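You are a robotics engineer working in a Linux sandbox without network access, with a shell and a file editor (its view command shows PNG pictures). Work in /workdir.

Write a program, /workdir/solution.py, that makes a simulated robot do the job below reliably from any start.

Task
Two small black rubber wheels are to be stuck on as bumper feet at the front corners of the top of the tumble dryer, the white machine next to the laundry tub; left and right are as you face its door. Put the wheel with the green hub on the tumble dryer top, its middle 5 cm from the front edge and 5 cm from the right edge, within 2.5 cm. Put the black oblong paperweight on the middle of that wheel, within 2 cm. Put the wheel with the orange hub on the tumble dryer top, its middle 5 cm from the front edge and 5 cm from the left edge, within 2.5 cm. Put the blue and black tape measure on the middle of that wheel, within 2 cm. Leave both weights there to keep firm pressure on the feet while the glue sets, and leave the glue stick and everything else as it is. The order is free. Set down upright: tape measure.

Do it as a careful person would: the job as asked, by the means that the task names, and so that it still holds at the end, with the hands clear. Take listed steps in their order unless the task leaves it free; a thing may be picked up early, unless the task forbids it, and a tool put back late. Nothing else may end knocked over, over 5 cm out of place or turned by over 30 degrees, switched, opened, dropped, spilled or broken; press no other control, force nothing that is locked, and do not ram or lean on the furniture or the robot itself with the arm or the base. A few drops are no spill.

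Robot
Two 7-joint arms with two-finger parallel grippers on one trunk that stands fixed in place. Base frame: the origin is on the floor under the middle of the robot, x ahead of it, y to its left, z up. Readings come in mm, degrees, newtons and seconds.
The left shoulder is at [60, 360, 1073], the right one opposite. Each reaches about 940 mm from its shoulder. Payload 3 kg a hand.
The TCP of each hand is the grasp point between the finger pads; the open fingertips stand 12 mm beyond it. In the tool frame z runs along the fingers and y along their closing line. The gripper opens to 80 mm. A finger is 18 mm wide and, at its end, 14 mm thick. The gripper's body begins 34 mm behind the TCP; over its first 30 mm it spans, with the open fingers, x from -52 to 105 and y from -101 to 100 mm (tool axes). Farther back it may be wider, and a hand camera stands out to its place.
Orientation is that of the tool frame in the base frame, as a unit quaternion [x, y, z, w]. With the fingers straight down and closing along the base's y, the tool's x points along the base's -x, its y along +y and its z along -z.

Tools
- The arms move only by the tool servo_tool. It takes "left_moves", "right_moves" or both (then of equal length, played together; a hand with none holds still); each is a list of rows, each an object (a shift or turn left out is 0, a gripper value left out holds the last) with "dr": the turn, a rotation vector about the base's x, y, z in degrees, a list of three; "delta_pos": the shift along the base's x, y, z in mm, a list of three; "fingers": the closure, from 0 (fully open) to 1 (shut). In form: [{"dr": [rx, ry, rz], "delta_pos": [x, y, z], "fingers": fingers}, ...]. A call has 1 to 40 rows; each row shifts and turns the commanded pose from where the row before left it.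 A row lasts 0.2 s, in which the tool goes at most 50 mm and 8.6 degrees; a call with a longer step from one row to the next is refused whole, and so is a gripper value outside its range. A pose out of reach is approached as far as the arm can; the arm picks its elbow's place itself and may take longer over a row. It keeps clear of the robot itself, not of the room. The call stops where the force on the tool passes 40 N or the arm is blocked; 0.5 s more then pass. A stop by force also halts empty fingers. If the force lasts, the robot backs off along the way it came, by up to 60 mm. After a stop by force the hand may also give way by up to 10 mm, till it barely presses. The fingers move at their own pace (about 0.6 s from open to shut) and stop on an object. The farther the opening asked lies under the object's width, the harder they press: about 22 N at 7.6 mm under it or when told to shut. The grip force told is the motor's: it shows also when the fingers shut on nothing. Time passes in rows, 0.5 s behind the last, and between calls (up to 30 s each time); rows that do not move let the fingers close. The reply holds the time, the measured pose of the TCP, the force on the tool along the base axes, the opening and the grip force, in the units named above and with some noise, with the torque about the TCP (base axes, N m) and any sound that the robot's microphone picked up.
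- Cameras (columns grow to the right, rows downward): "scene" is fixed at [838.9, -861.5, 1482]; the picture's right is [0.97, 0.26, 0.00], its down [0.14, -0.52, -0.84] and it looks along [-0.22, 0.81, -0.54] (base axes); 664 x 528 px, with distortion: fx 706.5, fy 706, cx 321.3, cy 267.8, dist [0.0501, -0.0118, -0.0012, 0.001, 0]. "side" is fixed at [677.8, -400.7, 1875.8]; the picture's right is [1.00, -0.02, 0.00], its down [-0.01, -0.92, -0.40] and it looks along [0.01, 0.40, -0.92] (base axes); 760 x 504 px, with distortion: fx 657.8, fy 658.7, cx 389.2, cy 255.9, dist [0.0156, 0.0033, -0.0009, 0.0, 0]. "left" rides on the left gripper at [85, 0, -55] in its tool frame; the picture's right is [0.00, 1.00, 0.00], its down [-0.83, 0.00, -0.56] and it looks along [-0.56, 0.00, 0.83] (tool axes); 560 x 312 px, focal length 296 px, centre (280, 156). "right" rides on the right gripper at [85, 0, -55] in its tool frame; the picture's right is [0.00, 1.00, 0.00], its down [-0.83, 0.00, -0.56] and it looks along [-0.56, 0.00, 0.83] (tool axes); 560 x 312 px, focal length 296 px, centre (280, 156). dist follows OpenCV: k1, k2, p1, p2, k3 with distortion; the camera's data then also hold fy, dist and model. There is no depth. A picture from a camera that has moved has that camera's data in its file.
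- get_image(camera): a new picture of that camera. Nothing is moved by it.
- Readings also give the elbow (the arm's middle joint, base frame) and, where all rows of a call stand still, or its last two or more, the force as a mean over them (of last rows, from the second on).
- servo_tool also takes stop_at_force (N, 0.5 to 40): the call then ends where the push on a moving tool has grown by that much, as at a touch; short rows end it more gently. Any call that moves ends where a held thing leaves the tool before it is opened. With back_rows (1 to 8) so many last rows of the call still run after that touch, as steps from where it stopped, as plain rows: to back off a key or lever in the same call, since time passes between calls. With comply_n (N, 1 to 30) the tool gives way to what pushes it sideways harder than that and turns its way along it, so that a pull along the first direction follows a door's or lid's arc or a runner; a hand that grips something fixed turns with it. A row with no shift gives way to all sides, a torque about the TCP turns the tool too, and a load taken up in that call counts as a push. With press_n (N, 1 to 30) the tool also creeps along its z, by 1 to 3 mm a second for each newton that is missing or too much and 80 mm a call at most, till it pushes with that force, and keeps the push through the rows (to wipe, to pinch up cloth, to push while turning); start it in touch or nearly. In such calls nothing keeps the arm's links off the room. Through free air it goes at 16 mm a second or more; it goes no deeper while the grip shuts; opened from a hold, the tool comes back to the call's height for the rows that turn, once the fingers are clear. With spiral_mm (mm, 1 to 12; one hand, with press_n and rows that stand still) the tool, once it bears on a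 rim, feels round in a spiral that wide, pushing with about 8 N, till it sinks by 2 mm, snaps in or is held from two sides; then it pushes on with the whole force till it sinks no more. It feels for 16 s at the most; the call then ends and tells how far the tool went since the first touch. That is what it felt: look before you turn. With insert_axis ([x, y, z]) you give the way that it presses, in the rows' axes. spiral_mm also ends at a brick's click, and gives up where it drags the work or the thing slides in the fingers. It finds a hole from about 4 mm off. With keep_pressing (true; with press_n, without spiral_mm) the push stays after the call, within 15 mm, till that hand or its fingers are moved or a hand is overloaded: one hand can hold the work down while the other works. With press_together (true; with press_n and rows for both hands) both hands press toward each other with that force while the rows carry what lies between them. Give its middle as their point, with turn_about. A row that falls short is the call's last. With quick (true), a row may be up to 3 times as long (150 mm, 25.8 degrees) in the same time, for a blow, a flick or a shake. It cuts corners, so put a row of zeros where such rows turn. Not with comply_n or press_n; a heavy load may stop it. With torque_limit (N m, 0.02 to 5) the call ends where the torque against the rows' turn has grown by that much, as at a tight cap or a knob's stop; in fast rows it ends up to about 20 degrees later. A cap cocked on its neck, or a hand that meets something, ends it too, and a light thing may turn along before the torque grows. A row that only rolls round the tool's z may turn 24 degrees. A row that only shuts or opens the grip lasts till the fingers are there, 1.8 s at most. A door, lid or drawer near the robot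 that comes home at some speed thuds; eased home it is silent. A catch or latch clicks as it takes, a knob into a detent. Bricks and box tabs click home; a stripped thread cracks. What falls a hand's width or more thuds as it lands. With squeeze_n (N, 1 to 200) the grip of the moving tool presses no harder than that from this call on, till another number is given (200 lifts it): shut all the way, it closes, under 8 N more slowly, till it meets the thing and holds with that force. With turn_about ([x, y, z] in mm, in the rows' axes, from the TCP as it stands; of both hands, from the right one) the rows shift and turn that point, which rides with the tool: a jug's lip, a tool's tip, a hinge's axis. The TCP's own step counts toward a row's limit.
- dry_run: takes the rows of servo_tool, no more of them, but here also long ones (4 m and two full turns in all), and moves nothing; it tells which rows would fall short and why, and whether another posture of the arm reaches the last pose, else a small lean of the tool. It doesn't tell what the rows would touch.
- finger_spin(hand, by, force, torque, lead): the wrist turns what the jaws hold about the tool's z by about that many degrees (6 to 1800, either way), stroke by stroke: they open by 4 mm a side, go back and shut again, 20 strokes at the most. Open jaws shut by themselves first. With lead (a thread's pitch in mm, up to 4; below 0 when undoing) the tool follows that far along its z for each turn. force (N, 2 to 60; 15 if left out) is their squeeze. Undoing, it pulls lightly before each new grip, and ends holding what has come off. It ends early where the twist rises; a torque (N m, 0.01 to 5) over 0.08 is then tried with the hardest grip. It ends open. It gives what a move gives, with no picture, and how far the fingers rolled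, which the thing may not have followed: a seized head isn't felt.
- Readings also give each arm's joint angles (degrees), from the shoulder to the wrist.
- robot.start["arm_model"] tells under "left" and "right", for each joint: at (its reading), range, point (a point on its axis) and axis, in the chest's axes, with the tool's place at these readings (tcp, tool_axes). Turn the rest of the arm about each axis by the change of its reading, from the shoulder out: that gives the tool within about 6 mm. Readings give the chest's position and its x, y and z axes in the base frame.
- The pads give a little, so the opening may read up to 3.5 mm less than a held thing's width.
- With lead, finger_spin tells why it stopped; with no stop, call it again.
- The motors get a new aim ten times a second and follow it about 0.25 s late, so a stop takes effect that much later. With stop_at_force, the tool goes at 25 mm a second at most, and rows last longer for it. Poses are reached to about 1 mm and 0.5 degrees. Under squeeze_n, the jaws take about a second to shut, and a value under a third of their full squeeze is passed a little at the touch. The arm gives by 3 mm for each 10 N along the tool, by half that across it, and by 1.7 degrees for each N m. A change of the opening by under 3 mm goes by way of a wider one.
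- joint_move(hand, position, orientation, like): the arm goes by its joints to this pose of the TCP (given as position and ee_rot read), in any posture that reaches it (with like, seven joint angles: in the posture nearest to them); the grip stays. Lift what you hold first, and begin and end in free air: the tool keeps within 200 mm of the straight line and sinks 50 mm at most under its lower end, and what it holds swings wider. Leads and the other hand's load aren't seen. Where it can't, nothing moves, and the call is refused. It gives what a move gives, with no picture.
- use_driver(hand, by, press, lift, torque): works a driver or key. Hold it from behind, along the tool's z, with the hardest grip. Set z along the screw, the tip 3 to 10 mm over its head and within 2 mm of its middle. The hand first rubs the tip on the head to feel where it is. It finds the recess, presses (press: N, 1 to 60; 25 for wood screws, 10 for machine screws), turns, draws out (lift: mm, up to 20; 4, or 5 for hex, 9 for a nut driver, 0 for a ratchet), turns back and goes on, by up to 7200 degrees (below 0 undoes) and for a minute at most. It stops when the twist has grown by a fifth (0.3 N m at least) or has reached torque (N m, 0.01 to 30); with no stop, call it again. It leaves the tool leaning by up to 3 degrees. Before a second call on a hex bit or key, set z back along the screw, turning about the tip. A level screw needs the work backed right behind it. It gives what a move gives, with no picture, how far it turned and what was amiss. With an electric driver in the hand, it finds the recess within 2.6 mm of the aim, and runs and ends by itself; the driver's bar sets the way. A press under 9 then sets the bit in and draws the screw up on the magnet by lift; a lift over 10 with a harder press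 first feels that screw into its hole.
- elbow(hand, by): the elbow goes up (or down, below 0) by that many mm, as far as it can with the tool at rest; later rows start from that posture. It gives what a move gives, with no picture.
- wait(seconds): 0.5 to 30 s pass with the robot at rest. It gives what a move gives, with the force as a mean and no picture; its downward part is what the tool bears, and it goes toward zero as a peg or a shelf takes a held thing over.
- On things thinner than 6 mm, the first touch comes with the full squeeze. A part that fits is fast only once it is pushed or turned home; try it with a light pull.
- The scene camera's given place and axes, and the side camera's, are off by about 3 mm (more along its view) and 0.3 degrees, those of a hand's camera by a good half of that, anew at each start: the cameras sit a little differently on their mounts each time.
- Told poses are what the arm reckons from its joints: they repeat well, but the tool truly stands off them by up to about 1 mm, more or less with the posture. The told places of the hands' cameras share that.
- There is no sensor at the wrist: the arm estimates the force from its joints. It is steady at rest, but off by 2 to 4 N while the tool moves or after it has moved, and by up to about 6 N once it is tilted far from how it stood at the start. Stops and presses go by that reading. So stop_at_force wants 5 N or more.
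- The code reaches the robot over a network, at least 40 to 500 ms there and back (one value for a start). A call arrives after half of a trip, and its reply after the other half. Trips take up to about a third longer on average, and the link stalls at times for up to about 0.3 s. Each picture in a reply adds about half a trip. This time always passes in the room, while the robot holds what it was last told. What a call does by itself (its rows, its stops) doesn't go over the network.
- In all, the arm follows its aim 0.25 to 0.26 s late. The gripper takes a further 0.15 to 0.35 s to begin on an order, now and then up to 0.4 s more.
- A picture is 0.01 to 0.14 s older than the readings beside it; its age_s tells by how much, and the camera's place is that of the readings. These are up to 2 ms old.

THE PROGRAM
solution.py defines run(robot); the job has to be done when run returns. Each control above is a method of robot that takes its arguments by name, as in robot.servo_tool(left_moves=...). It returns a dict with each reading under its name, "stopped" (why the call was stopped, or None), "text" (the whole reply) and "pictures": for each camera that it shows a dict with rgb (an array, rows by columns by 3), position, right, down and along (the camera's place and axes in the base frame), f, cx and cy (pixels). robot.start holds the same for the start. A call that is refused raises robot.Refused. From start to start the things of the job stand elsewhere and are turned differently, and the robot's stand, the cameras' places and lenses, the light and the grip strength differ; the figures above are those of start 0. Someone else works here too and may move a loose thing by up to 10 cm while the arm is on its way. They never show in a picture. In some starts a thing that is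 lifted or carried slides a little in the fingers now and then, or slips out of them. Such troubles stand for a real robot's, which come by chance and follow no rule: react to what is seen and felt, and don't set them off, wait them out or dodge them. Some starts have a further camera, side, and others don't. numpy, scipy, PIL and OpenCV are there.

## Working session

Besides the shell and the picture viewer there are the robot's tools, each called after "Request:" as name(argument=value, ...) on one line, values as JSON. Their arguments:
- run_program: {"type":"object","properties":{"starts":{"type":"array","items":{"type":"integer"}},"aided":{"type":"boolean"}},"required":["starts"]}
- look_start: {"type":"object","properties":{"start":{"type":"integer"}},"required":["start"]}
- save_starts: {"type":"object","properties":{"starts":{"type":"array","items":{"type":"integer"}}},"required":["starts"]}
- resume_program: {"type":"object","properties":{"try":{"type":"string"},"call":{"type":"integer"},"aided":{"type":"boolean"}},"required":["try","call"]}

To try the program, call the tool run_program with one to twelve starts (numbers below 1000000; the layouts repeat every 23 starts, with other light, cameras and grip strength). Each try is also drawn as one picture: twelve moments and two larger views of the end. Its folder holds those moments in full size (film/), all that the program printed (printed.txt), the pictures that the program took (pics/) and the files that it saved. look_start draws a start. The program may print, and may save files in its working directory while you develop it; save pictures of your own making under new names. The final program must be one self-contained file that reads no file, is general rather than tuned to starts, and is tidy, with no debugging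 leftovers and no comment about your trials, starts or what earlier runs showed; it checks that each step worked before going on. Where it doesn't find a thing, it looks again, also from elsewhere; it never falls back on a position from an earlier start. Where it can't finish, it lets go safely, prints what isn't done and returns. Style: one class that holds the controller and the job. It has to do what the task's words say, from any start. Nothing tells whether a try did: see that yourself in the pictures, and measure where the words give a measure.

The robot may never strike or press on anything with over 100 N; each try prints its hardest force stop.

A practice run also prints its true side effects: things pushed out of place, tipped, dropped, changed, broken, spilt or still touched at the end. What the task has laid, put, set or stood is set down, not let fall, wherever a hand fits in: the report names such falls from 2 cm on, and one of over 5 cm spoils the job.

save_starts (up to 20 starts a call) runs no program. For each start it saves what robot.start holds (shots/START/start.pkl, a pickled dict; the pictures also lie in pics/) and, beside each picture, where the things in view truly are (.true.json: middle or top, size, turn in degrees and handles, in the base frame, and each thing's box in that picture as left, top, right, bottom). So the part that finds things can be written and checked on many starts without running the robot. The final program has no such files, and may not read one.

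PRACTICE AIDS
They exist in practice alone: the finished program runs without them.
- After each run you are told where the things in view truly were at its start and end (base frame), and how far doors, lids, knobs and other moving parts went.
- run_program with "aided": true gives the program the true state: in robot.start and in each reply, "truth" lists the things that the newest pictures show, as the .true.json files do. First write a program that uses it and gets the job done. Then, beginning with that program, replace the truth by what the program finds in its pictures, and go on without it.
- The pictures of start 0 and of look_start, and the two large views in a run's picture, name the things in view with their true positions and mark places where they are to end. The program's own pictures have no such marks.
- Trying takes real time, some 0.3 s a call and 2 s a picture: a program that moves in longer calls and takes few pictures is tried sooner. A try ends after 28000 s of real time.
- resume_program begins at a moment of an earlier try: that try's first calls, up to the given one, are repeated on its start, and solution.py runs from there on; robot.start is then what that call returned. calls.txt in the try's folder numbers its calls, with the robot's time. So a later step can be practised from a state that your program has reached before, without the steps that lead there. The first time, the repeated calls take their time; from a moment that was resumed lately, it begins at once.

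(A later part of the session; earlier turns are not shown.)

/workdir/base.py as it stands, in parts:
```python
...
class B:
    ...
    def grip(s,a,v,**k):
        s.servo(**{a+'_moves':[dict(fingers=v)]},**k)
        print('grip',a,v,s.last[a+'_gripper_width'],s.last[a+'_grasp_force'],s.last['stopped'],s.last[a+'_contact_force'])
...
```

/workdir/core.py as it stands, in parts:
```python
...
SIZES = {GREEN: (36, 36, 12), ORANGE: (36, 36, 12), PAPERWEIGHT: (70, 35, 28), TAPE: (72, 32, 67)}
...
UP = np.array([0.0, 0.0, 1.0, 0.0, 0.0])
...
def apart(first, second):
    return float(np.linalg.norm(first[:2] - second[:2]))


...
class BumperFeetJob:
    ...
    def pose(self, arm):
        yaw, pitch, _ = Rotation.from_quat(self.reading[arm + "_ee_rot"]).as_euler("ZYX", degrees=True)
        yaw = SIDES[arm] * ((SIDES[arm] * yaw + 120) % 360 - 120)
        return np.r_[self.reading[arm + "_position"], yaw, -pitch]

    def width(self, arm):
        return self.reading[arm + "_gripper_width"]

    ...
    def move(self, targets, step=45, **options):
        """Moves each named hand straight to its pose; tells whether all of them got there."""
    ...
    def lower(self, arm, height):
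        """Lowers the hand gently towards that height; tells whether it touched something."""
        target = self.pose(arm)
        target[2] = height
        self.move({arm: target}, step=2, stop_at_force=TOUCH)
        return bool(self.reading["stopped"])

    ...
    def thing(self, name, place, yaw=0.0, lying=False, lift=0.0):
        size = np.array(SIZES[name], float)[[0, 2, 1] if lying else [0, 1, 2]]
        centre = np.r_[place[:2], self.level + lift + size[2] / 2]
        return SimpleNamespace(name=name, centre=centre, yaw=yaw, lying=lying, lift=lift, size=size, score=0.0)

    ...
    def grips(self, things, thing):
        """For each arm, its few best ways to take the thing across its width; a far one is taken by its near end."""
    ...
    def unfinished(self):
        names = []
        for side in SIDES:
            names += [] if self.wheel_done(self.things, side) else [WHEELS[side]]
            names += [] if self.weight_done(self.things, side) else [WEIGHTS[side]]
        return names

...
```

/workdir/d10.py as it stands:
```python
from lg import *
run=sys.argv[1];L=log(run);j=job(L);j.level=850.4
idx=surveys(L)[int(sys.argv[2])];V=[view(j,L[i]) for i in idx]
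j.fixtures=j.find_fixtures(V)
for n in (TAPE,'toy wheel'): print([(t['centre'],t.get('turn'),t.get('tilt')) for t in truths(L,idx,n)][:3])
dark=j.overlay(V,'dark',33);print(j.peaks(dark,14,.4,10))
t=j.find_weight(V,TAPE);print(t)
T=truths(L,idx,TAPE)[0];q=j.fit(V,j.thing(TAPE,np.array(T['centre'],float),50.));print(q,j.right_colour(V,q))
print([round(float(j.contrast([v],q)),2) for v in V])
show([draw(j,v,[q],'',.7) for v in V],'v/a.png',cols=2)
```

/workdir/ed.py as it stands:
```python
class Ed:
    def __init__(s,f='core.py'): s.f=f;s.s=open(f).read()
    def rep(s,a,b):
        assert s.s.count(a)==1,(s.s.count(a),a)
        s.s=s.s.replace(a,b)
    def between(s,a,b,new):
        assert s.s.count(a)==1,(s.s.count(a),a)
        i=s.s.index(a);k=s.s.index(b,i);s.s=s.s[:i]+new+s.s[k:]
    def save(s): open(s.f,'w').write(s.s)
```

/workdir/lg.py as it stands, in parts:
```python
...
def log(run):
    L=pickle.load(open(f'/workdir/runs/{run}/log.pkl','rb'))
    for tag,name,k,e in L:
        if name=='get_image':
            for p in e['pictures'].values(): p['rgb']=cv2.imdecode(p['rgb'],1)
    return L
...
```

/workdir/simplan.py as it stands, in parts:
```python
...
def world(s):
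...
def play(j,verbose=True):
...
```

Request:
run_program(starts=[14,4,18,27,37,38,29,34], aided=true)

```text
start 14: the program ran to its end; ended at 235 s after 124 calls; force stops 0; side effects: none; picture: runs/010_start14/film.png
truly, at the start (base frame, mm): toy wheel middle [734.0, -30.0, 856.0], turned 35.0 degrees; tumble dryer top top [853.0, 10.0, 850.0], turned -90.0 degrees; paperweight middle [748.0, -92.0, 864.0], turned -180.0 degrees; toy wheel middle [738.0, 69.0, 856.0], turned -63.0 degrees; tape measure middle [875.0, 56.0, 883.0], turned 180.0 degrees; tumble dryer power button middle [562.0, -140.0, 760.0], slid to -0.0 (shut 0.0, open 2.0); top left pocket finds cabinet drawer middle [1035.0, -184.0, 1101.0], slid to 0.0 (shut 0.0, open 125.0); second left pocket finds cabinet drawer middle [1035.0, -184.0, 1028.0], slid to 0.0 (shut 0.0, open 125.0); top second pocket finds cabinet drawer middle [1035.0, -281.0, 1101.0], slid to 0.0 (shut 0.0, open 125.0); second second pocket finds cabinet drawer middle [1035.0, -281.0, 1028.0], slid to 0.0 (shut 0.0, open 125.0); tumble dryer program dial middle [554.0, 15.0, 776.0], turned to -0.0 degrees (shut 0.0, open 315.0); tumble dryer water tank middle [636.0, 199.0, 768.0], slid to 0.0 (shut 0.0, open 200.0); third left pocket finds cabinet drawer middle [1035.0, -184.0, 955.0], slid to 0.0 (shut 0.0, open 125.0); washing machine soap drawer middle [665.0, -444.0, 770.0], slid to 0.0 (shut 0.0, open 200.0); third second pocket finds cabinet drawer middle [1035.0, -281.0, 955.0], slid to 0.0 (shut 0.0, open 125.0); top third pocket finds cabinet drawer middle [1035.0, -378.0, 1101.0], slid to 0.0 (shut 0.0, open 125.0)
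truly, at the end (base frame, mm): toy wheel middle [622.0, -239.0, 856.0], turned 104.0 degrees; tumble dryer top top [853.0, 10.0, 850.0], turned -90.0 degrees; paperweight middle [623.0, -239.0, 876.0], turned 180.0 degrees; toy wheel middle [612.0, 257.0, 856.0], turned -93.0 degrees; tape measure middle [613.0, 253.0, 895.0], turned -130.0 degrees; top third pocket finds cabinet drawer middle [1035.0, -378.0, 1101.0], slid to 0.0 (shut 0.0, open 125.0); top second pocket finds cabinet drawer middle [1035.0, -281.0, 1101.0], slid to 0.0 (shut 0.0, open 125.0); top right pocket finds cabinet drawer middle [1035.0, -475.0, 1101.0], slid to 0.0 (shut 0.0, open 125.0); top left pocket finds cabinet drawer middle [1035.0, -184.0, 1101.0], slid to 0.0 (shut 0.0, open 125.0); second third pocket finds cabinet drawer middle [1035.0, -378.0, 1028.0], slid to 0.0 (shut 0.0, open 125.0); second second pocket finds cabinet drawer middle [1035.0, -281.0, 1028.0], slid to 0.0 (shut 0.0, open 125.0); washing machine soap drawer middle [665.0, -444.0, 770.0], slid to 0.0 (shut 0.0, open 200.0)
truly, parts that move: tumble dryer power button slides from 0 (shut) to 2 (open) mm: -0 at the start, -0 to -0 on the way, -0 at the end; top left pocket finds cabinet drawer slides from 0 (shut) to 125 (open) mm: 0 at the start, 0 to 0 on the way, 0 at the end; second left pocket finds cabinet drawer slides from 0 (shut) to 125 (open) mm: 0 at the start, 0 to 0 on the way, 0 at the end; top second pocket finds cabinet drawer slides from 0 (shut) to 125 (open) mm: 0 at the start, 0 to 0 on the way, 0 at the end; second second pocket finds cabinet drawer slides from 0 (shut) to 125 (open) mm: 0 at the start, 0 to 0 on the way, 0 at the end; tumble dryer program dial turns from 0 (shut) to 315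 (open) degrees: -0 at the start, -0 to -0 on the way, -0 at the end; tumble dryer water tank slides from 0 (shut) to 200 (open) mm: 0 at the start, 0 to 0 on the way, 0 at the end; third left pocket finds cabinet drawer slides from 0 (shut) to 125 (open) mm: 0 at the start, 0 to 0 on the way, 0 at the end
Both feet are in place and weighted.

start 4: the program ran to its end; ended at 291 s after 171 calls; force stops 0; side effects: none; picture: runs/010_start4/film.png
truly, at the start (base frame, mm): toy wheel middle [734.0, -70.0, 856.0], turned 5.0 degrees; tumble dryer top top [853.0, 10.0, 850.0], turned -90.0 degrees; paperweight middle [917.0, -11.0, 864.0], turned -180.0 degrees; toy wheel middle [729.0, 108.0, 856.0], turned 18.0 degrees; tape measure middle [845.0, 239.0, 883.0], turned 180.0 degrees; tumble dryer power button middle [562.0, -140.0, 760.0], slid to -0.0 (shut 0.0, open 2.0); tumble dryer start button middle [562.0, -245.0, 760.0], slid to -0.0 (shut 0.0, open 2.0); tumble dryer program dial middle [554.0, 15.0, 776.0], turned to -0.0 degrees (shut 0.0, open 315.0); tumble dryer water tank middle [636.0, 199.0, 768.0], slid to 0.0 (shut 0.0, open 200.0); washing machine soap drawer middle [665.0, -444.0, 770.0], slid to 0.0 (shut 0.0, open 200.0); second left pocket finds cabinet drawer middle [1035.0, -184.0, 1028.0], slid to 0.0 (shut 0.0, open 125.0); top left pocket finds cabinet drawer middle [1035.0, -184.0, 1101.0], slid to 0.0 (shut 0.0, open 125.0)
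truly, at the end (base frame, mm): toy wheel middle [612.0, -236.0, 856.0], turned -6.0 degrees; tumble dryer top top [853.0, 10.0, 850.0], turned -90.0 degrees; paperweight middle [614.0, -238.0, 876.0], turned 140.0 degrees; toy wheel middle [618.0, 262.0, 856.0], turned 30.0 degrees; tape measure middle [618.0, 265.0, 895.0], turned 180.0 degrees; top second pocket finds cabinet drawer middle [1035.0, -281.0, 1101.0], slid to 0.0 (shut 0.0, open 125.0); top left pocket finds cabinet drawer middle [1035.0, -184.0, 1101.0], slid to 0.0 (shut 0.0, open 125.0); second second pocket finds cabinet drawer middle [1035.0, -281.0, 1028.0], slid to 0.0 (shut 0.0, open 125.0); washing machine soap drawer middle [665.0, -444.0, 770.0], slid to 0.0 (shut 0.0, open 200.0)
truly, parts that move: tumble dryer power button slides from 0 (shut) to 2 (open) mm: -0 at the start, -0 to -0 on the way, -0 at the end; tumble dryer start button slides from 0 (shut) to 2 (open) mm: -0 at the start, -0 to -0 on the way, -0 at the end; tumble dryer program dial turns from 0 (shut) to 315 (open) degrees: -0 at the start, -0 to -0 on the way, -0 at the end; tumble dryer water tank slides from 0 (shut) to 200 (open) mm: 0 at the start, 0 to 0 on the way, 0 at the end; washing machine soap drawer slides from 0 (shut) to 200 (open) mm: 0 at the start, 0 to 0 on the way, 0 at the end; second left pocket finds cabinet drawer slides from 0 (shut) to 125 (open) mm: 0 at the start, 0 to 0 on the way, 0 at the end; top left pocket finds cabinet drawer slides from 0 (shut) to 125 (open) mm: 0 at the start, 0 to 0 on the way, 0 at the end; top second pocket finds cabinet drawer slides from 0 (shut) to 125 (open) mm: 0 at the start, 0 to 0 on the way, 0 at the end
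The orange wheel slipped out of the fingers.
Both feet are in place and weighted.

start 18: the program ran to its end; ended at 264 s after 148 calls; force stops 0; side effects: none; picture: runs/010_start18/film.png
truly, at the start (base frame, mm): toy wheel middle [861.0, -160.0, 856.0], turned 40.0 degrees; tumble dryer top top [903.0, -90.0, 850.0], turned -90.0 degrees; paperweight middle [889.0, -369.0, 864.0], turned -180.0 degrees; toy wheel middle [854.0, -32.0, 856.0], turned 156.0 degrees; tape measure middle [762.0, -58.0, 883.0], turned 180.0 degrees; tumble dryer power button middle [612.0, -240.0, 760.0], slid to -0.0 (shut 0.0, open 2.0); tumble dryer start button middle [612.0, -345.0, 760.0], slid to -0.0 (shut 0.0, open 2.0); tumble dryer water tank middle [686.0, 98.0, 768.0], slid to 0.0 (shut 0.0, open 200.0); tumble dryer program dial middle [604.0, -85.0, 776.0], turned to -0.0 degrees (shut 0.0, open 315.0); washing machine soap drawer middle [715.0, -544.0, 770.0], slid to 0.0 (shut 0.0, open 200.0)
truly, at the end (base frame, mm): toy wheel middle [666.0, -337.0, 856.0], turned 30.0 degrees; tumble dryer top top [903.0, -90.0, 850.0], turned -90.0 degrees; paperweight middle [667.0, -337.0, 876.0], turned 170.0 degrees; toy wheel middle [667.0, 156.0, 856.0], turned 165.0 degrees; tape measure middle [666.0, 156.0, 895.0], turned -150.0 degrees
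truly, parts that move: tumble dryer power button slides from 0 (shut) to 2 (open) mm: -0 at the start, -0 to -0 on the way, -0 at the end; tumble dryer start button slides from 0 (shut) to 2 (open) mm: -0 at the start, -0 to -0 on the way, -0 at the end; tumble dryer water tank slides from 0 (shut) to 200 (open) mm: 0 at the start, 0 to 0 on the way, 0 at the end; tumble dryer program dial turns from 0 (shut) to 315 (open) degrees: -0 at the start, -0 to -0 on the way, -0 at the end; washing machine soap drawer slides from 0 (shut) to 200 (open) mm: 0 at the start, 0 to 0 on the way, 0 at the end; top left pocket finds cabinet drawer slides from 0 (shut) to 125 (open) mm: 0 at the start, 0 to 0 on the way, 0 at the end; second left pocket finds cabinet drawer slides from 0 (shut) to 125 (open) mm: 0 at the start, 0 to 0 on the way, 0 at the end; third left pocket finds cabinet drawer slides from 0 (shut) to 125 (open) mm: 0 at the start, 0 to 0 on the way, 0 at the end
Both feet are in place and weighted.

start 27: the program ran to its end; ended at 252 s after 147 calls; force stops 0; side effects: none; picture: runs/010_start27/film.png
truly, at the start (base frame, mm): toy wheel middle [734.0, -70.0, 856.0], turned 5.0 degrees; tumble dryer top top [853.0, 10.0, 850.0], turned -90.0 degrees; paperweight middle [917.0, -11.0, 864.0], turned -180.0 degrees; toy wheel middle [729.0, 108.0, 856.0], turned 18.0 degrees; tape measure middle [845.0, 239.0, 883.0], turned 180.0 degrees; tumble dryer water tank middle [636.0, 198.0, 768.0], slid to 0.0 (shut 0.0, open 200.0); tumble dryer power button middle [562.0, -140.0, 760.0], slid to -0.0 (shut 0.0, open 2.0); tumble dryer start button middle [562.0, -245.0, 760.0], slid to -0.0 (shut 0.0, open 2.0); tumble dryer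 program dial middle [554.0, 15.0, 776.0], turned to -0.0 degrees (shut 0.0, open 315.0)
truly, at the end (base frame, mm): toy wheel middle [617.0, -237.0, 856.0], turned -5.0 degrees; tumble dryer top top [853.0, 10.0, 850.0], turned -90.0 degrees; paperweight middle [619.0, -240.0, 876.0], turned 140.0 degrees; toy wheel middle [615.0, 260.0, 856.0], turned 29.0 degrees; tape measure middle [615.0, 262.0, 895.0], turned 180.0 degrees; top second pocket finds cabinet drawer middle [1035.0, -282.0, 1101.0], slid to 0.0 (shut 0.0, open 125.0); top left pocket finds cabinet drawer middle [1035.0, -185.0, 1101.0], slid to 0.0 (shut 0.0, open 125.0); second third pocket finds cabinet drawer middle [1035.0, -379.0, 1028.0], slid to 0.0 (shut 0.0, open 125.0); second second pocket finds cabinet drawer middle [1035.0, -282.0, 1028.0], slid to 0.0 (shut 0.0, open 125.0); washing machine soap drawer middle [665.0, -444.0, 770.0], slid to 0.0 (shut 0.0, open 200.0)
truly, parts that move: tumble dryer water tank slides from 0 (shut) to 200 (open) mm: 0 at the start, 0 to 0 on the way, 0 at the end; tumble dryer power button slides from 0 (shut) to 2 (open) mm: -0 at the start, -0 to -0 on the way, -0 at the end; tumble dryer start button slides from 0 (shut) to 2 (open) mm: -0 at the start, -0 to -0 on the way, -0 at the end; tumble dryer program dial turns from 0 (shut) to 315 (open) degrees: -0 at the start, -0 to -0 on the way, -0 at the end; top second pocket finds cabinet drawer slides from 0 (shut) to 125 (open) mm: 0 at the start, 0 to 0 on the way, 0 at the end; top left pocket finds cabinet drawer slides from 0 (shut) to 125 (open) mm: 0 at the start, 0 to 0 on the way, 0 at the end; second second pocket finds cabinet drawer slides from 0 (shut) to 125 (open) mm: 0 at the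 start, 0 to 0 on the way, 0 at the end; second third pocket finds cabinet drawer slides from 0 (shut) to 125 (open) mm: 0 at the start, 0 to 0 on the way, 0 at the end
Both feet are in place and weighted.

start 37: the program ran to its end; ended at 301 s after 187 calls; force stops 2, the hardest at 40 N; side effects: none; picture: runs/010_start37/film.png
truly, at the start (base frame, mm): toy wheel middle [734.0, -30.0, 856.0], turned 35.0 degrees; tumble dryer top top [853.0, 10.0, 850.0], turned -90.0 degrees; paperweight middle [748.0, -92.0, 864.0], turned -180.0 degrees; toy wheel middle [738.0, 69.0, 856.0], turned -63.0 degrees; tape measure middle [875.0, 56.0, 883.0], turned 180.0 degrees; tumble dryer water tank middle [636.0, 199.0, 768.0], slid to 0.0 (shut 0.0, open 200.0); washing machine soap drawer middle [665.0, -444.0, 770.0], slid to 0.0 (shut 0.0, open 200.0); tumble dryer program dial middle [554.0, 15.0, 776.0], turned to -0.0 degrees (shut 0.0, open 315.0); top second pocket finds cabinet drawer middle [1035.0, -281.0, 1101.0], slid to 0.0 (shut 0.0, open 125.0); top left pocket finds cabinet drawer middle [1035.0, -184.0, 1101.0], slid to 0.0 (shut 0.0, open 125.0); second second pocket finds cabinet drawer middle [1035.0, -281.0, 1028.0], slid to 0.0 (shut 0.0, open 125.0); second left pocket finds cabinet drawer middle [1035.0, -184.0, 1028.0], slid to 0.0 (shut 0.0, open 125.0); third second pocket finds cabinet drawer middle [1035.0, -281.0, 955.0], slid to 0.0 (shut 0.0, open 125.0); third left pocket finds cabinet drawer middle [1035.0, -184.0, 955.0], slid to 0.0 (shut 0.0, open 125.0); top third pocket finds cabinet drawer middle [1035.0, -378.0, 1101.0], slid to 0.0 (shut 0.0, open 125.0); second third pocket finds cabinet drawer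 middle [1035.0, -378.0, 1028.0], slid to 0.0 (shut 0.0, open 125.0)
truly, at the end (base frame, mm): toy wheel middle [616.0, -235.0, 856.0], turned 104.0 degrees; tumble dryer top top [853.0, 10.0, 850.0], turned -90.0 degrees; paperweight middle [616.0, -226.0, 876.0], turned -180.0 degrees; toy wheel middle [612.0, 257.0, 856.0], turned -39.0 degrees; tape measure middle [612.0, 251.0, 895.0], turned -130.0 degrees; top third pocket finds cabinet drawer middle [1035.0, -378.0, 1101.0], slid to 0.0 (shut 0.0, open 125.0); top second pocket finds cabinet drawer middle [1035.0, -281.0, 1101.0], slid to 0.0 (shut 0.0, open 125.0); top right pocket finds cabinet drawer middle [1035.0, -475.0, 1101.0], slid to 0.0 (shut 0.0, open 125.0); top left pocket finds cabinet drawer middle [1035.0, -184.0, 1101.0], slid to 0.0 (shut 0.0, open 125.0); second third pocket finds cabinet drawer middle [1035.0, -378.0, 1028.0], slid to 0.0 (shut 0.0, open 125.0); second second pocket finds cabinet drawer middle [1035.0, -281.0, 1028.0], slid to 0.0 (shut 0.0, open 125.0); washing machine soap drawer middle [665.0, -444.0, 770.0], slid to 0.0 (shut 0.0, open 200.0)
truly, parts that move: tumble dryer water tank slides from 0 (shut) to 200 (open) mm: 0 at the start, 0 to 0 on the way, 0 at the end; washing machine soap drawer slides from 0 (shut) to 200 (open) mm: 0 at the start, 0 to 0 on the way, 0 at the end; tumble dryer program dial turns from 0 (shut) to 315 (open) degrees: -0 at the start, -0 to -0 on the way, -0 at the end; top second pocket finds cabinet drawer slides from 0 (shut) to 125 (open) mm: 0 at the start, 0 to 0 on the way, 0 at the end; top left pocket finds cabinet drawer slides from 0 (shut) to 125 (open) mm: 0 at the start, 0 to 0 on the way, 0 at the end; second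 second pocket finds cabinet drawer slides from 0 (shut) to 125 (open) mm: 0 at the start, 0 to 0 on the way, 0 at the end; second left pocket finds cabinet drawer slides from 0 (shut) to 125 (open) mm: 0 at the start, 0 to 0 on the way, 0 at the end; third second pocket finds cabinet drawer slides from 0 (shut) to 125 (open) mm: 0 at the start, 0 to 0 on the way, 0 at the end
The orange wheel is not where it was.
The fingers did not close on the orange wheel.
Both feet are in place and weighted.

start 38: the program ran to its end; ended at 310 s after 148 calls; force stops 0; side effects: none; picture: runs/010_start38/film.png
truly, at the start (base frame, mm): toy wheel middle [865.0, -98.0, 856.0], turned 179.0 degrees; tumble dryer top top [953.0, -40.0, 850.0], turned -90.0 degrees; paperweight middle [808.0, -218.0, 864.0], turned -180.0 degrees; toy wheel middle [881.0, 40.0, 856.0], turned 90.0 degrees; tape measure middle [780.0, 106.0, 883.0], turned 180.0 degrees; tumble dryer power button middle [662.0, -190.0, 760.0], slid to -0.0 (shut 0.0, open 2.0); tumble dryer start button middle [662.0, -295.0, 760.0], slid to -0.0 (shut 0.0, open 2.0); tumble dryer program dial middle [654.0, -35.0, 776.0], turned to -0.0 degrees (shut 0.0, open 315.0); tumble dryer water tank middle [736.0, 149.0, 768.0], slid to 0.0 (shut 0.0, open 200.0)
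truly, at the end (base frame, mm): toy wheel middle [716.0, -285.0, 856.0], turned 159.0 degrees; tumble dryer top top [953.0, -40.0, 850.0], turned -90.0 degrees; paperweight middle [717.0, -283.0, 876.0], turned -180.0 degrees; toy wheel middle [714.0, 210.0, 856.0], turned 130.0 degrees; tape measure middle [714.0, 211.0, 895.0], turned 180.0 degrees
truly, parts that move: tumble dryer power button slides from 0 (shut) to 2 (open) mm: -0 at the start, -0 to -0 on the way, -0 at the end; tumble dryer start button slides from 0 (shut) to 2 (open) mm: -0 at the start, -0 to -0 on the way, -0 at the end; tumble dryer program dial turns from 0 (shut) to 315 (open) degrees: -0 at the start, -0 to -0 on the way, -0 at the end; tumble dryer water tank slides from 0 (shut) to 200 (open) mm: 0 at the start, 0 to 0 on the way, 0 at the end; third left pocket finds cabinet drawer slides from 0 (shut) to 125 (open) mm: 0 at the start, 0 to 0 on the way, 0 at the end; bottom left pocket finds cabinet drawer slides from 0 (shut) to 125 (open) mm: 0 at the start, 0 to 0 on the way, 0 at the end; third second pocket finds cabinet drawer slides from 0 (shut) to 125 (open) mm: 0 at the start, 0 to 0 on the way, 0 at the end; bottom second pocket finds cabinet drawer slides from 0 (shut) to 125 (open) mm: 0 at the start, 0 to 0 on the way, 0 at the end
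Both feet are in place and weighted.

start 29: the program ran to its end; ended at 205 s after 124 calls; force stops 0; side effects: none; picture: runs/010_start29/film.png
truly, at the start (base frame, mm): toy wheel middle [861.0, -93.0, 856.0], turned 133.0 degrees; tumble dryer top top [903.0, -40.0, 850.0], turned -90.0 degrees; paperweight middle [819.0, -242.0, 864.0], turned -180.0 degrees; toy wheel middle [849.0, 7.0, 856.0], turned 139.0 degrees; tape measure middle [865.0, 101.0, 883.0], turned 180.0 degrees; tumble dryer water tank middle [686.0, 149.0, 768.0], slid to 0.0 (shut 0.0, open 200.0); tumble dryer power button middle [612.0, -190.0, 760.0], slid to -0.0 (shut 0.0, open 2.0); tumble dryer start button middle [612.0, -295.0, 760.0], slid to -0.0 (shut 0.0, open 2.0); tumble dryer program dial middle [604.0, -35.0, 776.0], turned to -0.0 degrees (shut 0.0, open 315.0)
truly, at the end (base frame, mm): toy wheel middle [666.0, -280.0, 856.0], turned 83.0 degrees; tumble dryer top top [903.0, -40.0, 850.0], turned -90.0 degrees; paperweight middle [668.0, -279.0, 876.0], turned -180.0 degrees; toy wheel middle [666.0, 209.0, 856.0], turned 139.0 degrees; tape measure middle [666.0, 209.0, 895.0], turned -180.0 degrees
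truly, parts that move: tumble dryer water tank slides from 0 (shut) to 200 (open) mm: 0 at the start, 0 to 0 on the way, 0 at the end; tumble dryer power button slides from 0 (shut) to 2 (open) mm: -0 at the start, -0 to -0 on the way, -0 at the end; tumble dryer start button slides from 0 (shut) to 2 (open) mm: -0 at the start, -0 to -0 on the way, -0 at the end; tumble dryer program dial turns from 0 (shut) to 315 (open) degrees: -0 at the start, -0 to -0 on the way, -0 at the end; top left pocket finds cabinet drawer slides from 0 (shut) to 125 (open) mm: 0 at the start, 0 to 0 on the way, 0 at the end; second left pocket finds cabinet drawer slides from 0 (shut) to 125 (open) mm: 0 at the start, 0 to 0 on the way, 0 at the end; top second pocket finds cabinet drawer slides from 0 (shut) to 125 (open) mm: 0 at the start, 0 to 0 on the way, 0 at the end; second second pocket finds cabinet drawer slides from 0 (shut) to 125 (open) mm: 0 at the start, 0 to 0 on the way, 0 at the end
Both feet are in place and weighted.

start 34: the program ran to its end; ended at 398 s after 191 calls; force stops 0; side effects: none; picture: runs/010_start34/film.png
truly, at the start (base frame, mm): toy wheel middle [735.0, -49.0, 856.0], turned 28.0 degrees; tumble dryer top top [903.0, 10.0, 850.0], turned -90.0 degrees; paperweight middle [853.0, -133.0, 864.0], turned -180.0 degrees; toy wheel middle [746.0, 45.0, 856.0], turned 127.0 degrees; tape measure middle [926.0, 168.0, 883.0], turned 180.0 degrees; tumble dryer start button middle [612.0, -245.0, 760.0], slid to -0.0 (shut 0.0, open 2.0); tumble dryer power button middle [612.0, -140.0, 760.0], slid to -0.0 (shut 0.0, open 2.0); tumble dryer water tank middle [686.0, 198.0, 768.0], slid to 0.0 (shut 0.0, open 200.0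); tumble dryer program dial middle [604.0, 15.0, 776.0], turned to -0.0 degrees (shut 0.0, open 315.0); washing machine soap drawer middle [715.0, -444.0, 770.0], slid to 0.0 (shut 0.0, open 200.0)
truly, at the end (base frame, mm): toy wheel middle [670.0, -238.0, 856.0], turned 9.0 degrees; tumble dryer top top [903.0, 10.0, 850.0], turned -90.0 degrees; paperweight middle [669.0, -237.0, 876.0], turned 180.0 degrees; toy wheel middle [666.0, 264.0, 856.0], turned -175.0 degrees; tape measure middle [663.0, 264.0, 895.0], turned -130.0 degrees
truly, parts that move: tumble dryer start button slides from 0 (shut) to 2 (open) mm: -0 at the start, -0 to -0 on the way, -0 at the end; tumble dryer power button slides from 0 (shut) to 2 (open) mm: -0 at the start, -0 to -0 on the way, -0 at the end; tumble dryer water tank slides from 0 (shut) to 200 (open) mm: 0 at the start, 0 to 0 on the way, 0 at the end; tumble dryer program dial turns from 0 (shut) to 315 (open) degrees: -0 at the start, -0 to -0 on the way, -0 at the end; washing machine soap drawer slides from 0 (shut) to 200 (open) mm: 0 at the start, 0 to 0 on the way, 0 at the end; top left pocket finds cabinet drawer slides from 0 (shut) to 125 (open) mm: 0 at the start, 0 to 0 on the way, 0 at the end; top second pocket finds cabinet drawer slides from 0 (shut) to 125 (open) mm: 0 at the start, 0 to 0 on the way, 0 at the end; second left pocket finds cabinet drawer slides from 0 (shut) to 125 (open) mm: 0 at the start, 0 to 0 on the way, 0 at the end
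The fingers did not close on the orange wheel.
The paperweight slipped out of the fingers.
The tape measure slipped out of the fingers.
Both feet are in place and weighted.
```

```bash
cd /workdir && cut -c1-190 runs/010_start37/dev.txt; grep -E "MOVE|PRINT|survey|fail" runs/010_start34/dev.txt | cut -c1-170; wc -l rnd1.txt; grep -v '\[\])' rnd1.txt; awk -F'[(,]' '{print $3}' rnd1.txt | sort | uniq -c
```

```text
[10 12s] survey level 859.0 gr[734 -30] y0  s0.59 or[738  68] y0  s0.62 pa[747 -91] y179  s0.49 ta[873  54] y176  s0.49
[10 12s] MOVE orange wheel left cost 3.6 [738  68 873  30   0] -> [[619, 256, 0]]
[13 22s]   recheck orange wheel (array([5.8, 0.9, 0. ]), 0.0, 0.66)
[15 25s] PRINT The orange wheel is not where it was.
[15 25s]   recheck orange wheel None
[28 40s] survey level 859.0 gr[734 -30] y0  s0.60 or[703 116] y0  s0.65 pa[747 -91] y179  s0.51 ta[873  54] y176  s0.50
[28 40s] MOVE orange wheel left cost 1.2 [703 116 873 -10   0] -> [[619, 256, 0]]
[31 48s]   recheck orange wheel (array([ 4.7, -3.2,  0. ]), 0.0, 0.66)
[33 52s]   recheck orange wheel (array([ 5.3, -2.3,  0. ]), 0.0, 0.65)
[36 59s] PRINT The fingers did not close on the orange wheel.
[37 60s]   gripped 55.6 [708.8 114.3 862.4 -10.1  -0. ] q [  23   40   -3   92    2   48 -171]
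[50 74s] survey level 859.0 gr[734 -30] y0  s0.61 or[703 113] y0  s0.66 pa[747 -91] y179  s0.51 ta[873  54] y177  s0.50
[50 74s] MOVE orange wheel left cost 1.5 [703 113 873 -20   0] -> [[619, 256, 0]]
[53 84s]   recheck orange wheel (array([ 3.5, -2.7,  0. ]), 0.0, 0.66)
[55 88s]   recheck orange wheel (array([ 4.8, -3.4,  0. ]), 0.0, 0.65)
[58 95s]   gripped 34.6 [707.8 110.6 862.4 -20.3  -0.1] q [  24   40   -3   92    3   48 -181]
[61 104s]   touched h 0.0 [619.9 256.3 862.5  -0.1  -0. ] [-1.2, -0.3, 1.4] 36.8 q [  19   22   -9  123    6   35 -173]
[75 118s] survey level 859.0 gr[734 -30] y0  s0.60 or[702 112] y0  s0.65 pa[747 -91] y179  s0.49 ta[873  54] y176  s0.49
[75 118s] MOVE orange wheel left cost 1.5 [702 112 873 -20   0] -> [[619, 256, 0]]
[78 128s]   recheck orange wheel (array([ 3.5, -2.7,  0. ]), 0.0, 0.66)
[80 132s]   recheck orange wheel (array([ 5.1, -3.5,  0. ]), 0.0, 0.64)
[83 139s]   gripped 34.6 [707.1 108.4 862.4 -20.1  -0.2] q [  24   40   -4   92    3   49 -181]
[86 149s]   touched h 0.3 [619.4 256.7 862.7  -0.   -0.1] [0.0, -0.1, 0.8] 34.4 q [  19   22   -9  123    6   35 -174]
[100 164s] survey level 859.0 gr[734 -30] y0  s0.60 or[614 254] y0  s0.63 pa[747 -91] y179  s0.50 ta[873  54] y178  s0.49
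[100 164s] MOVE green wheel right cost 7.8 [734 -30 873 -70   0] -> [[649, 6, -51], [619, -236, 0]]
[103 173s]   recheck green wheel (array([ 2.8, -0.6,  0. ]), 0.0, 0.62)
[105 176s]   recheck green wheel (array([ 3.4, -2. ,  0. ]), 0.0, 0.58)
[108 183s]   gripped 34.6 [736.7 -32.3 862.  -70.    0.1] q [ 25  51   2  72  -2  57 -83]
[112 196s]   touched h 0.2 [ 619.4 -234.7  862.2    0.2    0.2] [0.4, 0.2, 1.2] 34.6 q [   2   22   11  122   -7   35 -163]
[126 207s] survey level 859.0 gr[ 616 -233] y0  s0.62 or[613 254] y0  s0.61 pa[747 -91] y179  s0.53 ta[872  54] y178  s0.49
[126 207s] MOVE paperweight right cost 2.2 [747 -91 875  -1   0] -> [[729, -104, -1], [616, -153, 0], [616, -233, 0]]
[129 215s]   recheck paperweight (array([4.3, 2. , 0. ]), 0.6, 0.66)
[131 219s]   recheck paperweight (array([7.1, 2.2, 0. ]), 0.7, 0.61)
[134 225s]   gripped 34.7 [753.2 -88.2 874.9  -0.   -0. ] q [  20   48    2   75   -2   57 -158]
[140 235s]   recheck green wheel (array([5. , 7.9, 0. ]), 0.0, 0.47)
[142 241s]   touched h 12.3 [ 621.3 -225.4  887.    -0.    -0.1] [-0.9, 1.8, 1.1] 34.7 q [  13   20    1  121    0   39 -166]
[143 241s]   held at 1.0
[157 253s] survey level 859.0 gr[ 621 -226] y0  s0.47 or[613 254] y0  s0.65 pa[ 616 -223] y1 ^ s0.51 ta[872  54] y178  s0.48
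[157 253s] MOVE tape measure left cost 10.2 [872  54 904  -2  35] -> [[613, 174, 50], [613, 254, 50]]
[160 260s]   recheck tape measure (array([ 2.9, -2.6,  0. ]), 3.2, 0.5)
[162 264s]   recheck tape measure (array([ 6.4, -1.9,  0. ]), -1.0, 0.44)
[165 270s]   gripped 31.9 [879.2  52.9 904.4  -2.6  35.1] q [  24   61   -5   59  -15   27 -148]
[170 281s]   recheck orange wheel (array([2.3, 0.3, 0. ]), 0.0, 0.65)
[172 287s]   touched h 12.0 [615.1 254.5 916.6  49.9  34.9] [0.0, 0.9, -2.3] 31.9 q [ 64  20 -50 132 -40  27 -78]
[173 287s]   held at -2.0
[187 301s] survey level 859.0 gr[ 621 -226] y0  s0.47 or[615 254] y0  s0.65 pa[ 616 -223] y0 ^ s0.45 ta[614 247] y51 ^ s0.45
[187 301s] PRINT Both feet are in place and weighted.
[10 16s] survey level 846.6 gr[737 -46] y0  s0.65 or[748  49] y0  s0.67 pa[ 855 -130] y179  s0.55 ta[929 172] y0  s0.57
[10 16s] MOVE green wheel right cost 1.6 [737 -46 861  20   0] -> [[667, -238, 0]]
[36 73s] survey level 850.5 gr[ 671 -237] y0  s0.51 or[748  50] y0  s0.52 pa[ 854 -132] y179  s0.44 ta[927 169] y177  s0.44
[36 73s] MOVE orange wheel left cost 1.8 [748  50 864 -10   0] -> [[667, 266, 0]]
[45 98s] PRINT The fingers did not close on the orange wheel.
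[59 118s] survey level 849.8 gr[ 671 -237] y0  s0.52 or[807 -26] y0  s0.52 pa[ 854 -131] y0  s0.44 ta[927 171] y179  s0.48
[59 118s] MOVE paperweight right cost 5.0 [ 854 -131  868    0   20] -> [[671, -157, 0], [671, -237, 0]]
[68 143s] PRINT The paperweight slipped out of the fingers.
[69 144s]   move failed withdraw stopped in row 1 (right hand): the held thing left the tool; the commanded pose is now the measured one {'right': array([  37.5,   -0.7, 
[82 164s] survey level 849.8 gr[ 671 -237] y0  s0.52 or[807 -27] y0  s0.53 pa[ 854 -131] y178  s0.44 ta[927 171] y0  s0.48
[82 164s] MOVE paperweight right cost 5.0 [ 854 -131  868   -1   20] -> [[671, -157, 0], [671, -237, 0]]
[112 229s] survey level 849.8 gr[ 669 -238] y0  s0.71 or[807 -27] y0  s0.52 pa[ 670 -236] y179 ^ s0.44 ta[928 171] y179  s0.47
[112 229s] MOVE orange wheel left cost 7.1 [807 -27 866 -20  25] -> [[667, 266, 40]]
[138 287s] survey level 850.5 gr[ 669 -238] y0  s0.71 or[668 268] y0  s0.65 pa[ 670 -236] y179 ^ s0.46 ta[927 170] y179  s0.45
[138 287s] MOVE tape measure left cost 11.4 [927 170 897  -1  40] -> [[668, 188, 50], [668, 268, 50]]
[147 312s] PRINT The tape measure slipped out of the fingers.
[148 313s]   move failed withdraw stopped in row 1 (left hand): the held thing left the tool; the commanded pose is now the measured one {'left': array([ 70.3,   1.6, -84
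[161 332s] survey level 850.5 gr[ 669 -238] y0  s0.71 or[668 268] y0  s0.64 pa[ 670 -236] y179 ^ s0.45 ta[927 174] y0  s0.43
[161 332s] MOVE tape measure left cost 11.5 [927 174 897   1  40] -> [[668, 188, 50], [668, 268, 50]]
[191 397s] survey level 850.5 gr[ 669 -238] y0  s0.71 or[665 267] y0  s0.69 pa[ 670 -236] y179 ^ s0.44 ta[665 270] y49 ^ s0.33
[191 397s] PRINT Both feet are in place and weighted.
68 rnd1.txt
30 7 green wheel [764, -89] (3, ['paperweight']) 4
Traceback (most recent call last):
  File "/workdir/rndplan.py", line 14, in <module>
    print(*case(seed),flush=True)
           ~~~~^^^^^^
  File "/workdir/rndplan.py", line 10, in case
    j.things[n]=t;t0=time.time();r=play(j,False)
                                   ~~~~^^^^^^^^^
  File "/workdir/simplan.py", line 14, in play
    t=time.time();m=j.choose_move()
                    ~~~~~~~~~~~~~^^
  File "/workdir/core.py", line 629, in choose_move
    for aside in sorted(asides, key=lambda move: move.cost)[:8]:
                 ~~~~~~^^^^^^^^^^^^^^^^^^^^^^^^^^^^^^^^^^^^
  File "/workdir/core.py", line 628, in <genexpr>
    asides = filter(None, (self.plan(self.things, thing.name, spot, grips) for spot in self.spots()))
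                           ~~~~~~~~~^^^^^^^^^^^^^^^^^^^^^^^^^^^^^^^^^^^^^^
  File "/workdir/core.py", line 594, in plan
    carry, stops = self.route(arm, grip + (CARRY - thing.lift) * UP, ending, points, obstacles)
                   ~~~~~~~~~~^^^^^^^^^^^^^^^^^^^^^^^^^^^^^^^^^^^^^^^^^^^^^^^^^^^^^^^^^^^^^^^^^^
  File "/workdir/core.py", line 562, in route
    share = apart(start, via) / (apart(start, via) + apart(via, ending[0]))
            ~~~~~~~~~~~~~~~~~~^~~~~~~~~~~~~~~~~~~~~~~~~~~~~~~~~~~~~~~~~~~~~
ZeroDivisionError: float division by zero
      9 
      1  
      1  in <genexpr>
      1  in <module>
      1  in case
      1  in choose_move
      1  in plan
      1  in play
      1  in route
      1  key=lambda move: move.cost)[:8]:
      1  via) / 
      1 )
      1 3
     34 4
     10 5
      1 arm
      1 j
      1 seed)
```

```bash
cd /workdir && cat > d12.py <<'E'
from lg import *
L=log(sys.argv[1])
for i in range(int(sys.argv[2]),int(sys.argv[3])):
    tag,name,k,e=L[i];a=sys.argv[4]
    if name!='get_image': print(i,tag[:14],name[:5],k if name=='servo_tool' else '',e['time'],e[a+'_position'],e[a+'_contact_force'],e[a+'_gripper_width'],e[a+'_grasp_force'],(e['stopped'] or '')[:150])
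E
python3 d12.py 010_start37 33 39 left; python3 d12.py 010_start37 55 64 left; python3 d12.py 010_start37 80 88 left;python3 d12.py 010_start34 64 71 right; python3 d12.py 010_start34 143 150 left
```

```text
33 pick orange wh servo {'stop_at_force': 10} 54.5 [707.9, 114.4, 885.3] [-0.6, -0.8, 0.5] 56.0 0.0 
34 pick orange wh servo {'stop_at_force': 7} 57.7 [708.7, 114.1, 862.3] [-0.4, 1.1, 4.1] 56.0 0.1 
35 pick orange wh servo {} 58.7 [708.9, 114.3, 862.4] [0.1, 0.6, 1.5] 49.6 0.0 stopped in row 1 (left hand): the force on the tool passed its limit at 40 N (the readings are from after the stop); the commanded pose is now the mea
36 pick orange wh servo {} 59.5 [708.8, 114.3, 862.4] [-0.8, 0.7, 1.4] 55.6 0.0 
37 withdraw servo {} 61.3 [708.0, 113.9, 971.7] [0.8, 0.2, -0.2] 55.6 0.1 
38 withdraw servo {} 63.4 [669.8, 220.6, 1086.2] [0.2, 1.4, 1.2] 55.6 0.0 
55 pick orange wh servo {'stop_at_force': 10} 90.6 [707.1, 109.7, 884.9] [-1.2, 0.0, -0.3] 55.6 0.0 
56 pick orange wh servo {'stop_at_force': 7} 93.5 [707.3, 109.9, 862.5] [-1.0, 0.4, 2.8] 55.6 0.0 
57 pick orange wh servo {} 94.7 [707.8, 110.6, 862.4] [0.3, 0.5, 1.0] 34.6 37.6 stopped in row 1 (left hand): the force on the tool passed its limit at 40 N (the readings are from after the stop); the commanded pose is now the mea
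58 carry orange w servo {} 95.9 [706.9, 110.0, 903.1] [-0.9, 0.4, -1.0] 36.8 0.1 
59 carry orange w servo {} 98.9 [619.9, 256.2, 901.9] [-2.2, -0.8, -0.6] 36.8 0.0 
60 carry orange w servo {'stop_at_force': 7} 104.0 [619.9, 256.3, 862.5] [-1.2, -0.3, 1.4] 36.8 0.1 stopped in row 23 (left hand): the force on the tool changed by as much as was asked; the commanded pose now lies on the row's line, as far along as t
61 down orange wh servo {} 105.2 [619.9, 256.2, 862.5] [-1.0, -0.5, 1.4] 55.8 0.1 
62 withdraw servo {} 107.0 [618.9, 256.2, 972.2] [-1.6, -0.2, -1.0] 55.8 0.0 
63 withdraw servo {} 108.2 [625.3, 293.4, 1087.0] [-1.3, 0.2, -0.3] 55.8 0.1 
80 pick orange wh servo {'stop_at_force': 10} 134.4 [707.2, 109.1, 885.7] [-0.2, 0.8, 0.7] 55.8 0.1 
81 pick orange wh servo {'stop_at_force': 7} 137.6 [707.0, 108.4, 862.4] [-0.8, 1.0, 2.6] 55.7 0.0 
82 pick orange wh servo {} 139.2 [707.1, 108.4, 862.4] [-1.5, 1.2, 2.3] 34.6 37.9 
83 carry orange w servo {} 140.6 [707.1, 108.6, 901.2] [-1.3, 0.1, -0.4] 34.4 37.8 
84 carry orange w servo {} 143.7 [619.7, 256.1, 902.3] [0.9, -1.3, 0.4] 34.4 38.1 
85 carry orange w servo {'stop_at_force': 7} 148.8 [619.4, 256.7, 862.7] [0.0, -0.1, 0.8] 34.4 37.8 stopped in row 23 (left hand): the force on the tool changed by as much as was asked; the commanded pose now lies on the row's line, as far along as t
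86 down orange wh servo {} 150.0 [619.4, 256.7, 862.7] [-0.4, -0.5, 0.6] 56.4 0.1 
87 withdraw servo {} 151.8 [619.6, 256.6, 972.5] [-2.2, -0.4, -0.1] 56.4 0.0 
64 pick paperweig servo {'stop_at_force': 10} 136.7 [856.7, -131.8, 880.2] [-0.4, 0.9, 0.2] 54.6 0.0 
65 pick paperweig servo {'stop_at_force': 7} 139.2 [857.0, -132.4, 868.4] [-0.6, 0.6, 0.8] 54.6 0.0 
66 pick paperweig servo {} 141.3 [857.1, -132.5, 868.5] [-0.7, 0.3, 0.8] 34.9 26.9 
67 carry paperwei servo {} 143.0 [856.7, -131.9, 907.5] [-0.1, 0.8, -2.1] 0.0 21.3 
68 withdraw servo {} 144.2 [856.9, -132.3, 908.0] [0.5, 0.7, 0.1] 0.0 20.9 stopped in row 1 (right hand): the held thing left the tool; the commanded pose is now the measured one
69 withdraw servo {} 146.4 [819.7, -131.1, 1011.0] [0.8, -0.3, -1.7] 0.0 20.9 
70 withdraw servo {} 149.1 [725.8, -230.4, 1104.6] [-1.0, 0.1, 0.6] 0.0 21.2 
143 pick tape meas servo {'stop_at_force': 10} 305.5 [928.2, 172.4, 908.4] [-1.6, -2.0, -0.4] 62.1 0.0 
144 pick tape meas servo {'stop_at_force': 7} 307.8 [928.1, 172.1, 895.9] [-1.4, -2.1, -1.4] 62.1 0.0 
145 pick tape meas servo {} 309.9 [928.0, 172.2, 895.5] [-1.0, -1.3, -0.5] 32.0 27.4 
146 carry tape mea servo {} 311.5 [928.4, 171.9, 936.2] [-0.3, -1.6, -1.7] 0.0 21.2 
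147 withdraw servo {} 312.7 [928.2, 172.8, 936.1] [-1.4, -0.8, -0.9] 0.0 20.9 stopped in row 1 (left hand): the held thing left the tool; the commanded pose is now the measured one
148 withdraw servo {} 315.0 [857.6, 170.7, 1020.2] [-1.2, -1.1, -0.7] 0.0 21.1 
149 withdraw servo {} 317.0 [744.4, 249.9, 1110.6] [-0.8, -0.2, -1.7] 0.0 21.2 
```

```bash
cd /workdir && cat > e1.py <<'E'
from ed import Ed
e=Ed()
e.rep("share = apart(start, via) / (apart(start, via) + apart(via, ending[0]))","share = apart(start, via) / (apart(start, via) + apart(via, ending[0]) + 1)")
e.rep('''        if arrived and self.lower(arm, grip[2] - 12 * is_wheel):
            self.move({arm: self.pose(arm) + 2 * UP})
            error = self.pose(arm)[2] - grip[2]
            arrived = abs(error) < 9
            if arrived and is_wheel:
                self.level += error
''','''        if arrived and self.lower(arm, grip[2] - 25 * is_wheel):  # for a flat wheel, the fingertips feel for the top
            self.move({arm: self.pose(arm) + 2 * UP})
            error = self.pose(arm)[2] - grip[2]
            arrived = error < 9
            if arrived and is_wheel:
                self.level += error
''')
e.rep('''        return self.carrying is not None and self.width(arm) > 15
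''','''        return self.carrying is not None and self.width(arm) > 15
''')
e.rep('''        if abs(self.width(arm) - thing.size[1]) > 10:
''','''        if self.reading["stopped"] or abs(self.width(arm) - thing.size[1]) > 10:
''')
e.save()
E
python3 e1.py; cat > d13.py <<'E'
from simplan import *
j=world(int(sys.argv[1]));n=[k for k in SIZES if k.startswith(sys.argv[2])][0];j.things[n]=j.thing(n,np.array([float(sys.argv[3]),float(sys.argv[4])]));print(play(j))
for n in j.unfinished():
    print(n,j.things[n].centre,[(round(c,1),a,p) for c,a,p in j.grips(j.things,j.things[n])])
print({n:t.centre for n,t in j.things.items()})
E
OMP_NUM_THREADS=1 python3 d13.py 7 gr 764 -89; OMP_NUM_THREADS=1 python3 d10.py 010_start34 -1
```

```text
   orange  left  cost  2.7 [692  -3 -20   0] back 0 -> [720 160  20] t 2.0
   tape m  left  cost  4.2 [862 137   0  20] back 0 -> [720  80 -10] [720 160 -10] t 1.1
   green   right cost 10.1 [764 -89  10   0] back 0 -> [ 830 -310  -50] [ 720 -340  -80] t 0.8
(3, ['paperweight'])
paperweight [ 738. -278.  864.] []
{'green wheel': array([ 720., -340.,  856.]), 'orange wheel': array([720., 160., 856.]), 'paperweight': array([ 738., -278.,  864.]), 'tape measure': array([720. , 160. , 895.5])}
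[([663.0, 264.0, 895.0], None, 1), ([663.0, 264.0, 895.0], None, 1), ([663.0, 264.0, 895.0], None, 1)]
[([670.0, -238.0, 856.0], None, 0), ([666.0, 264.0, 856.0], None, 0), ([670.0, -238.0, 856.0], None, 0)]
[array([667., 264.]), array([ 673., -234.]), array([679., 285.]), array([667., 240.]), array([646., 252.]), array([1057., -138.]), array([688., 252.]), array([1081., -138.]), array([ 697., -234.]), array([ 649., -234.])]
namespace(name='tape measure', centre=array([665.8, 268.9, 885.8]), yaw=np.float64(49.41488854163773), lying=False, lift=0.0, size=array([72., 32., 67.]), score=np.float64(0.44509065562281114))
namespace(name='tape measure', centre=array([665.9, 268.8, 883.9]), yaw=np.float64(49.75678319975121), lying=False, lift=0.0, size=array([72., 32., 67.]), score=np.float64(0.44009613686419546)) True
[0.22, 0.03, 0.33, 0.41, 0.62, 0.0]
```

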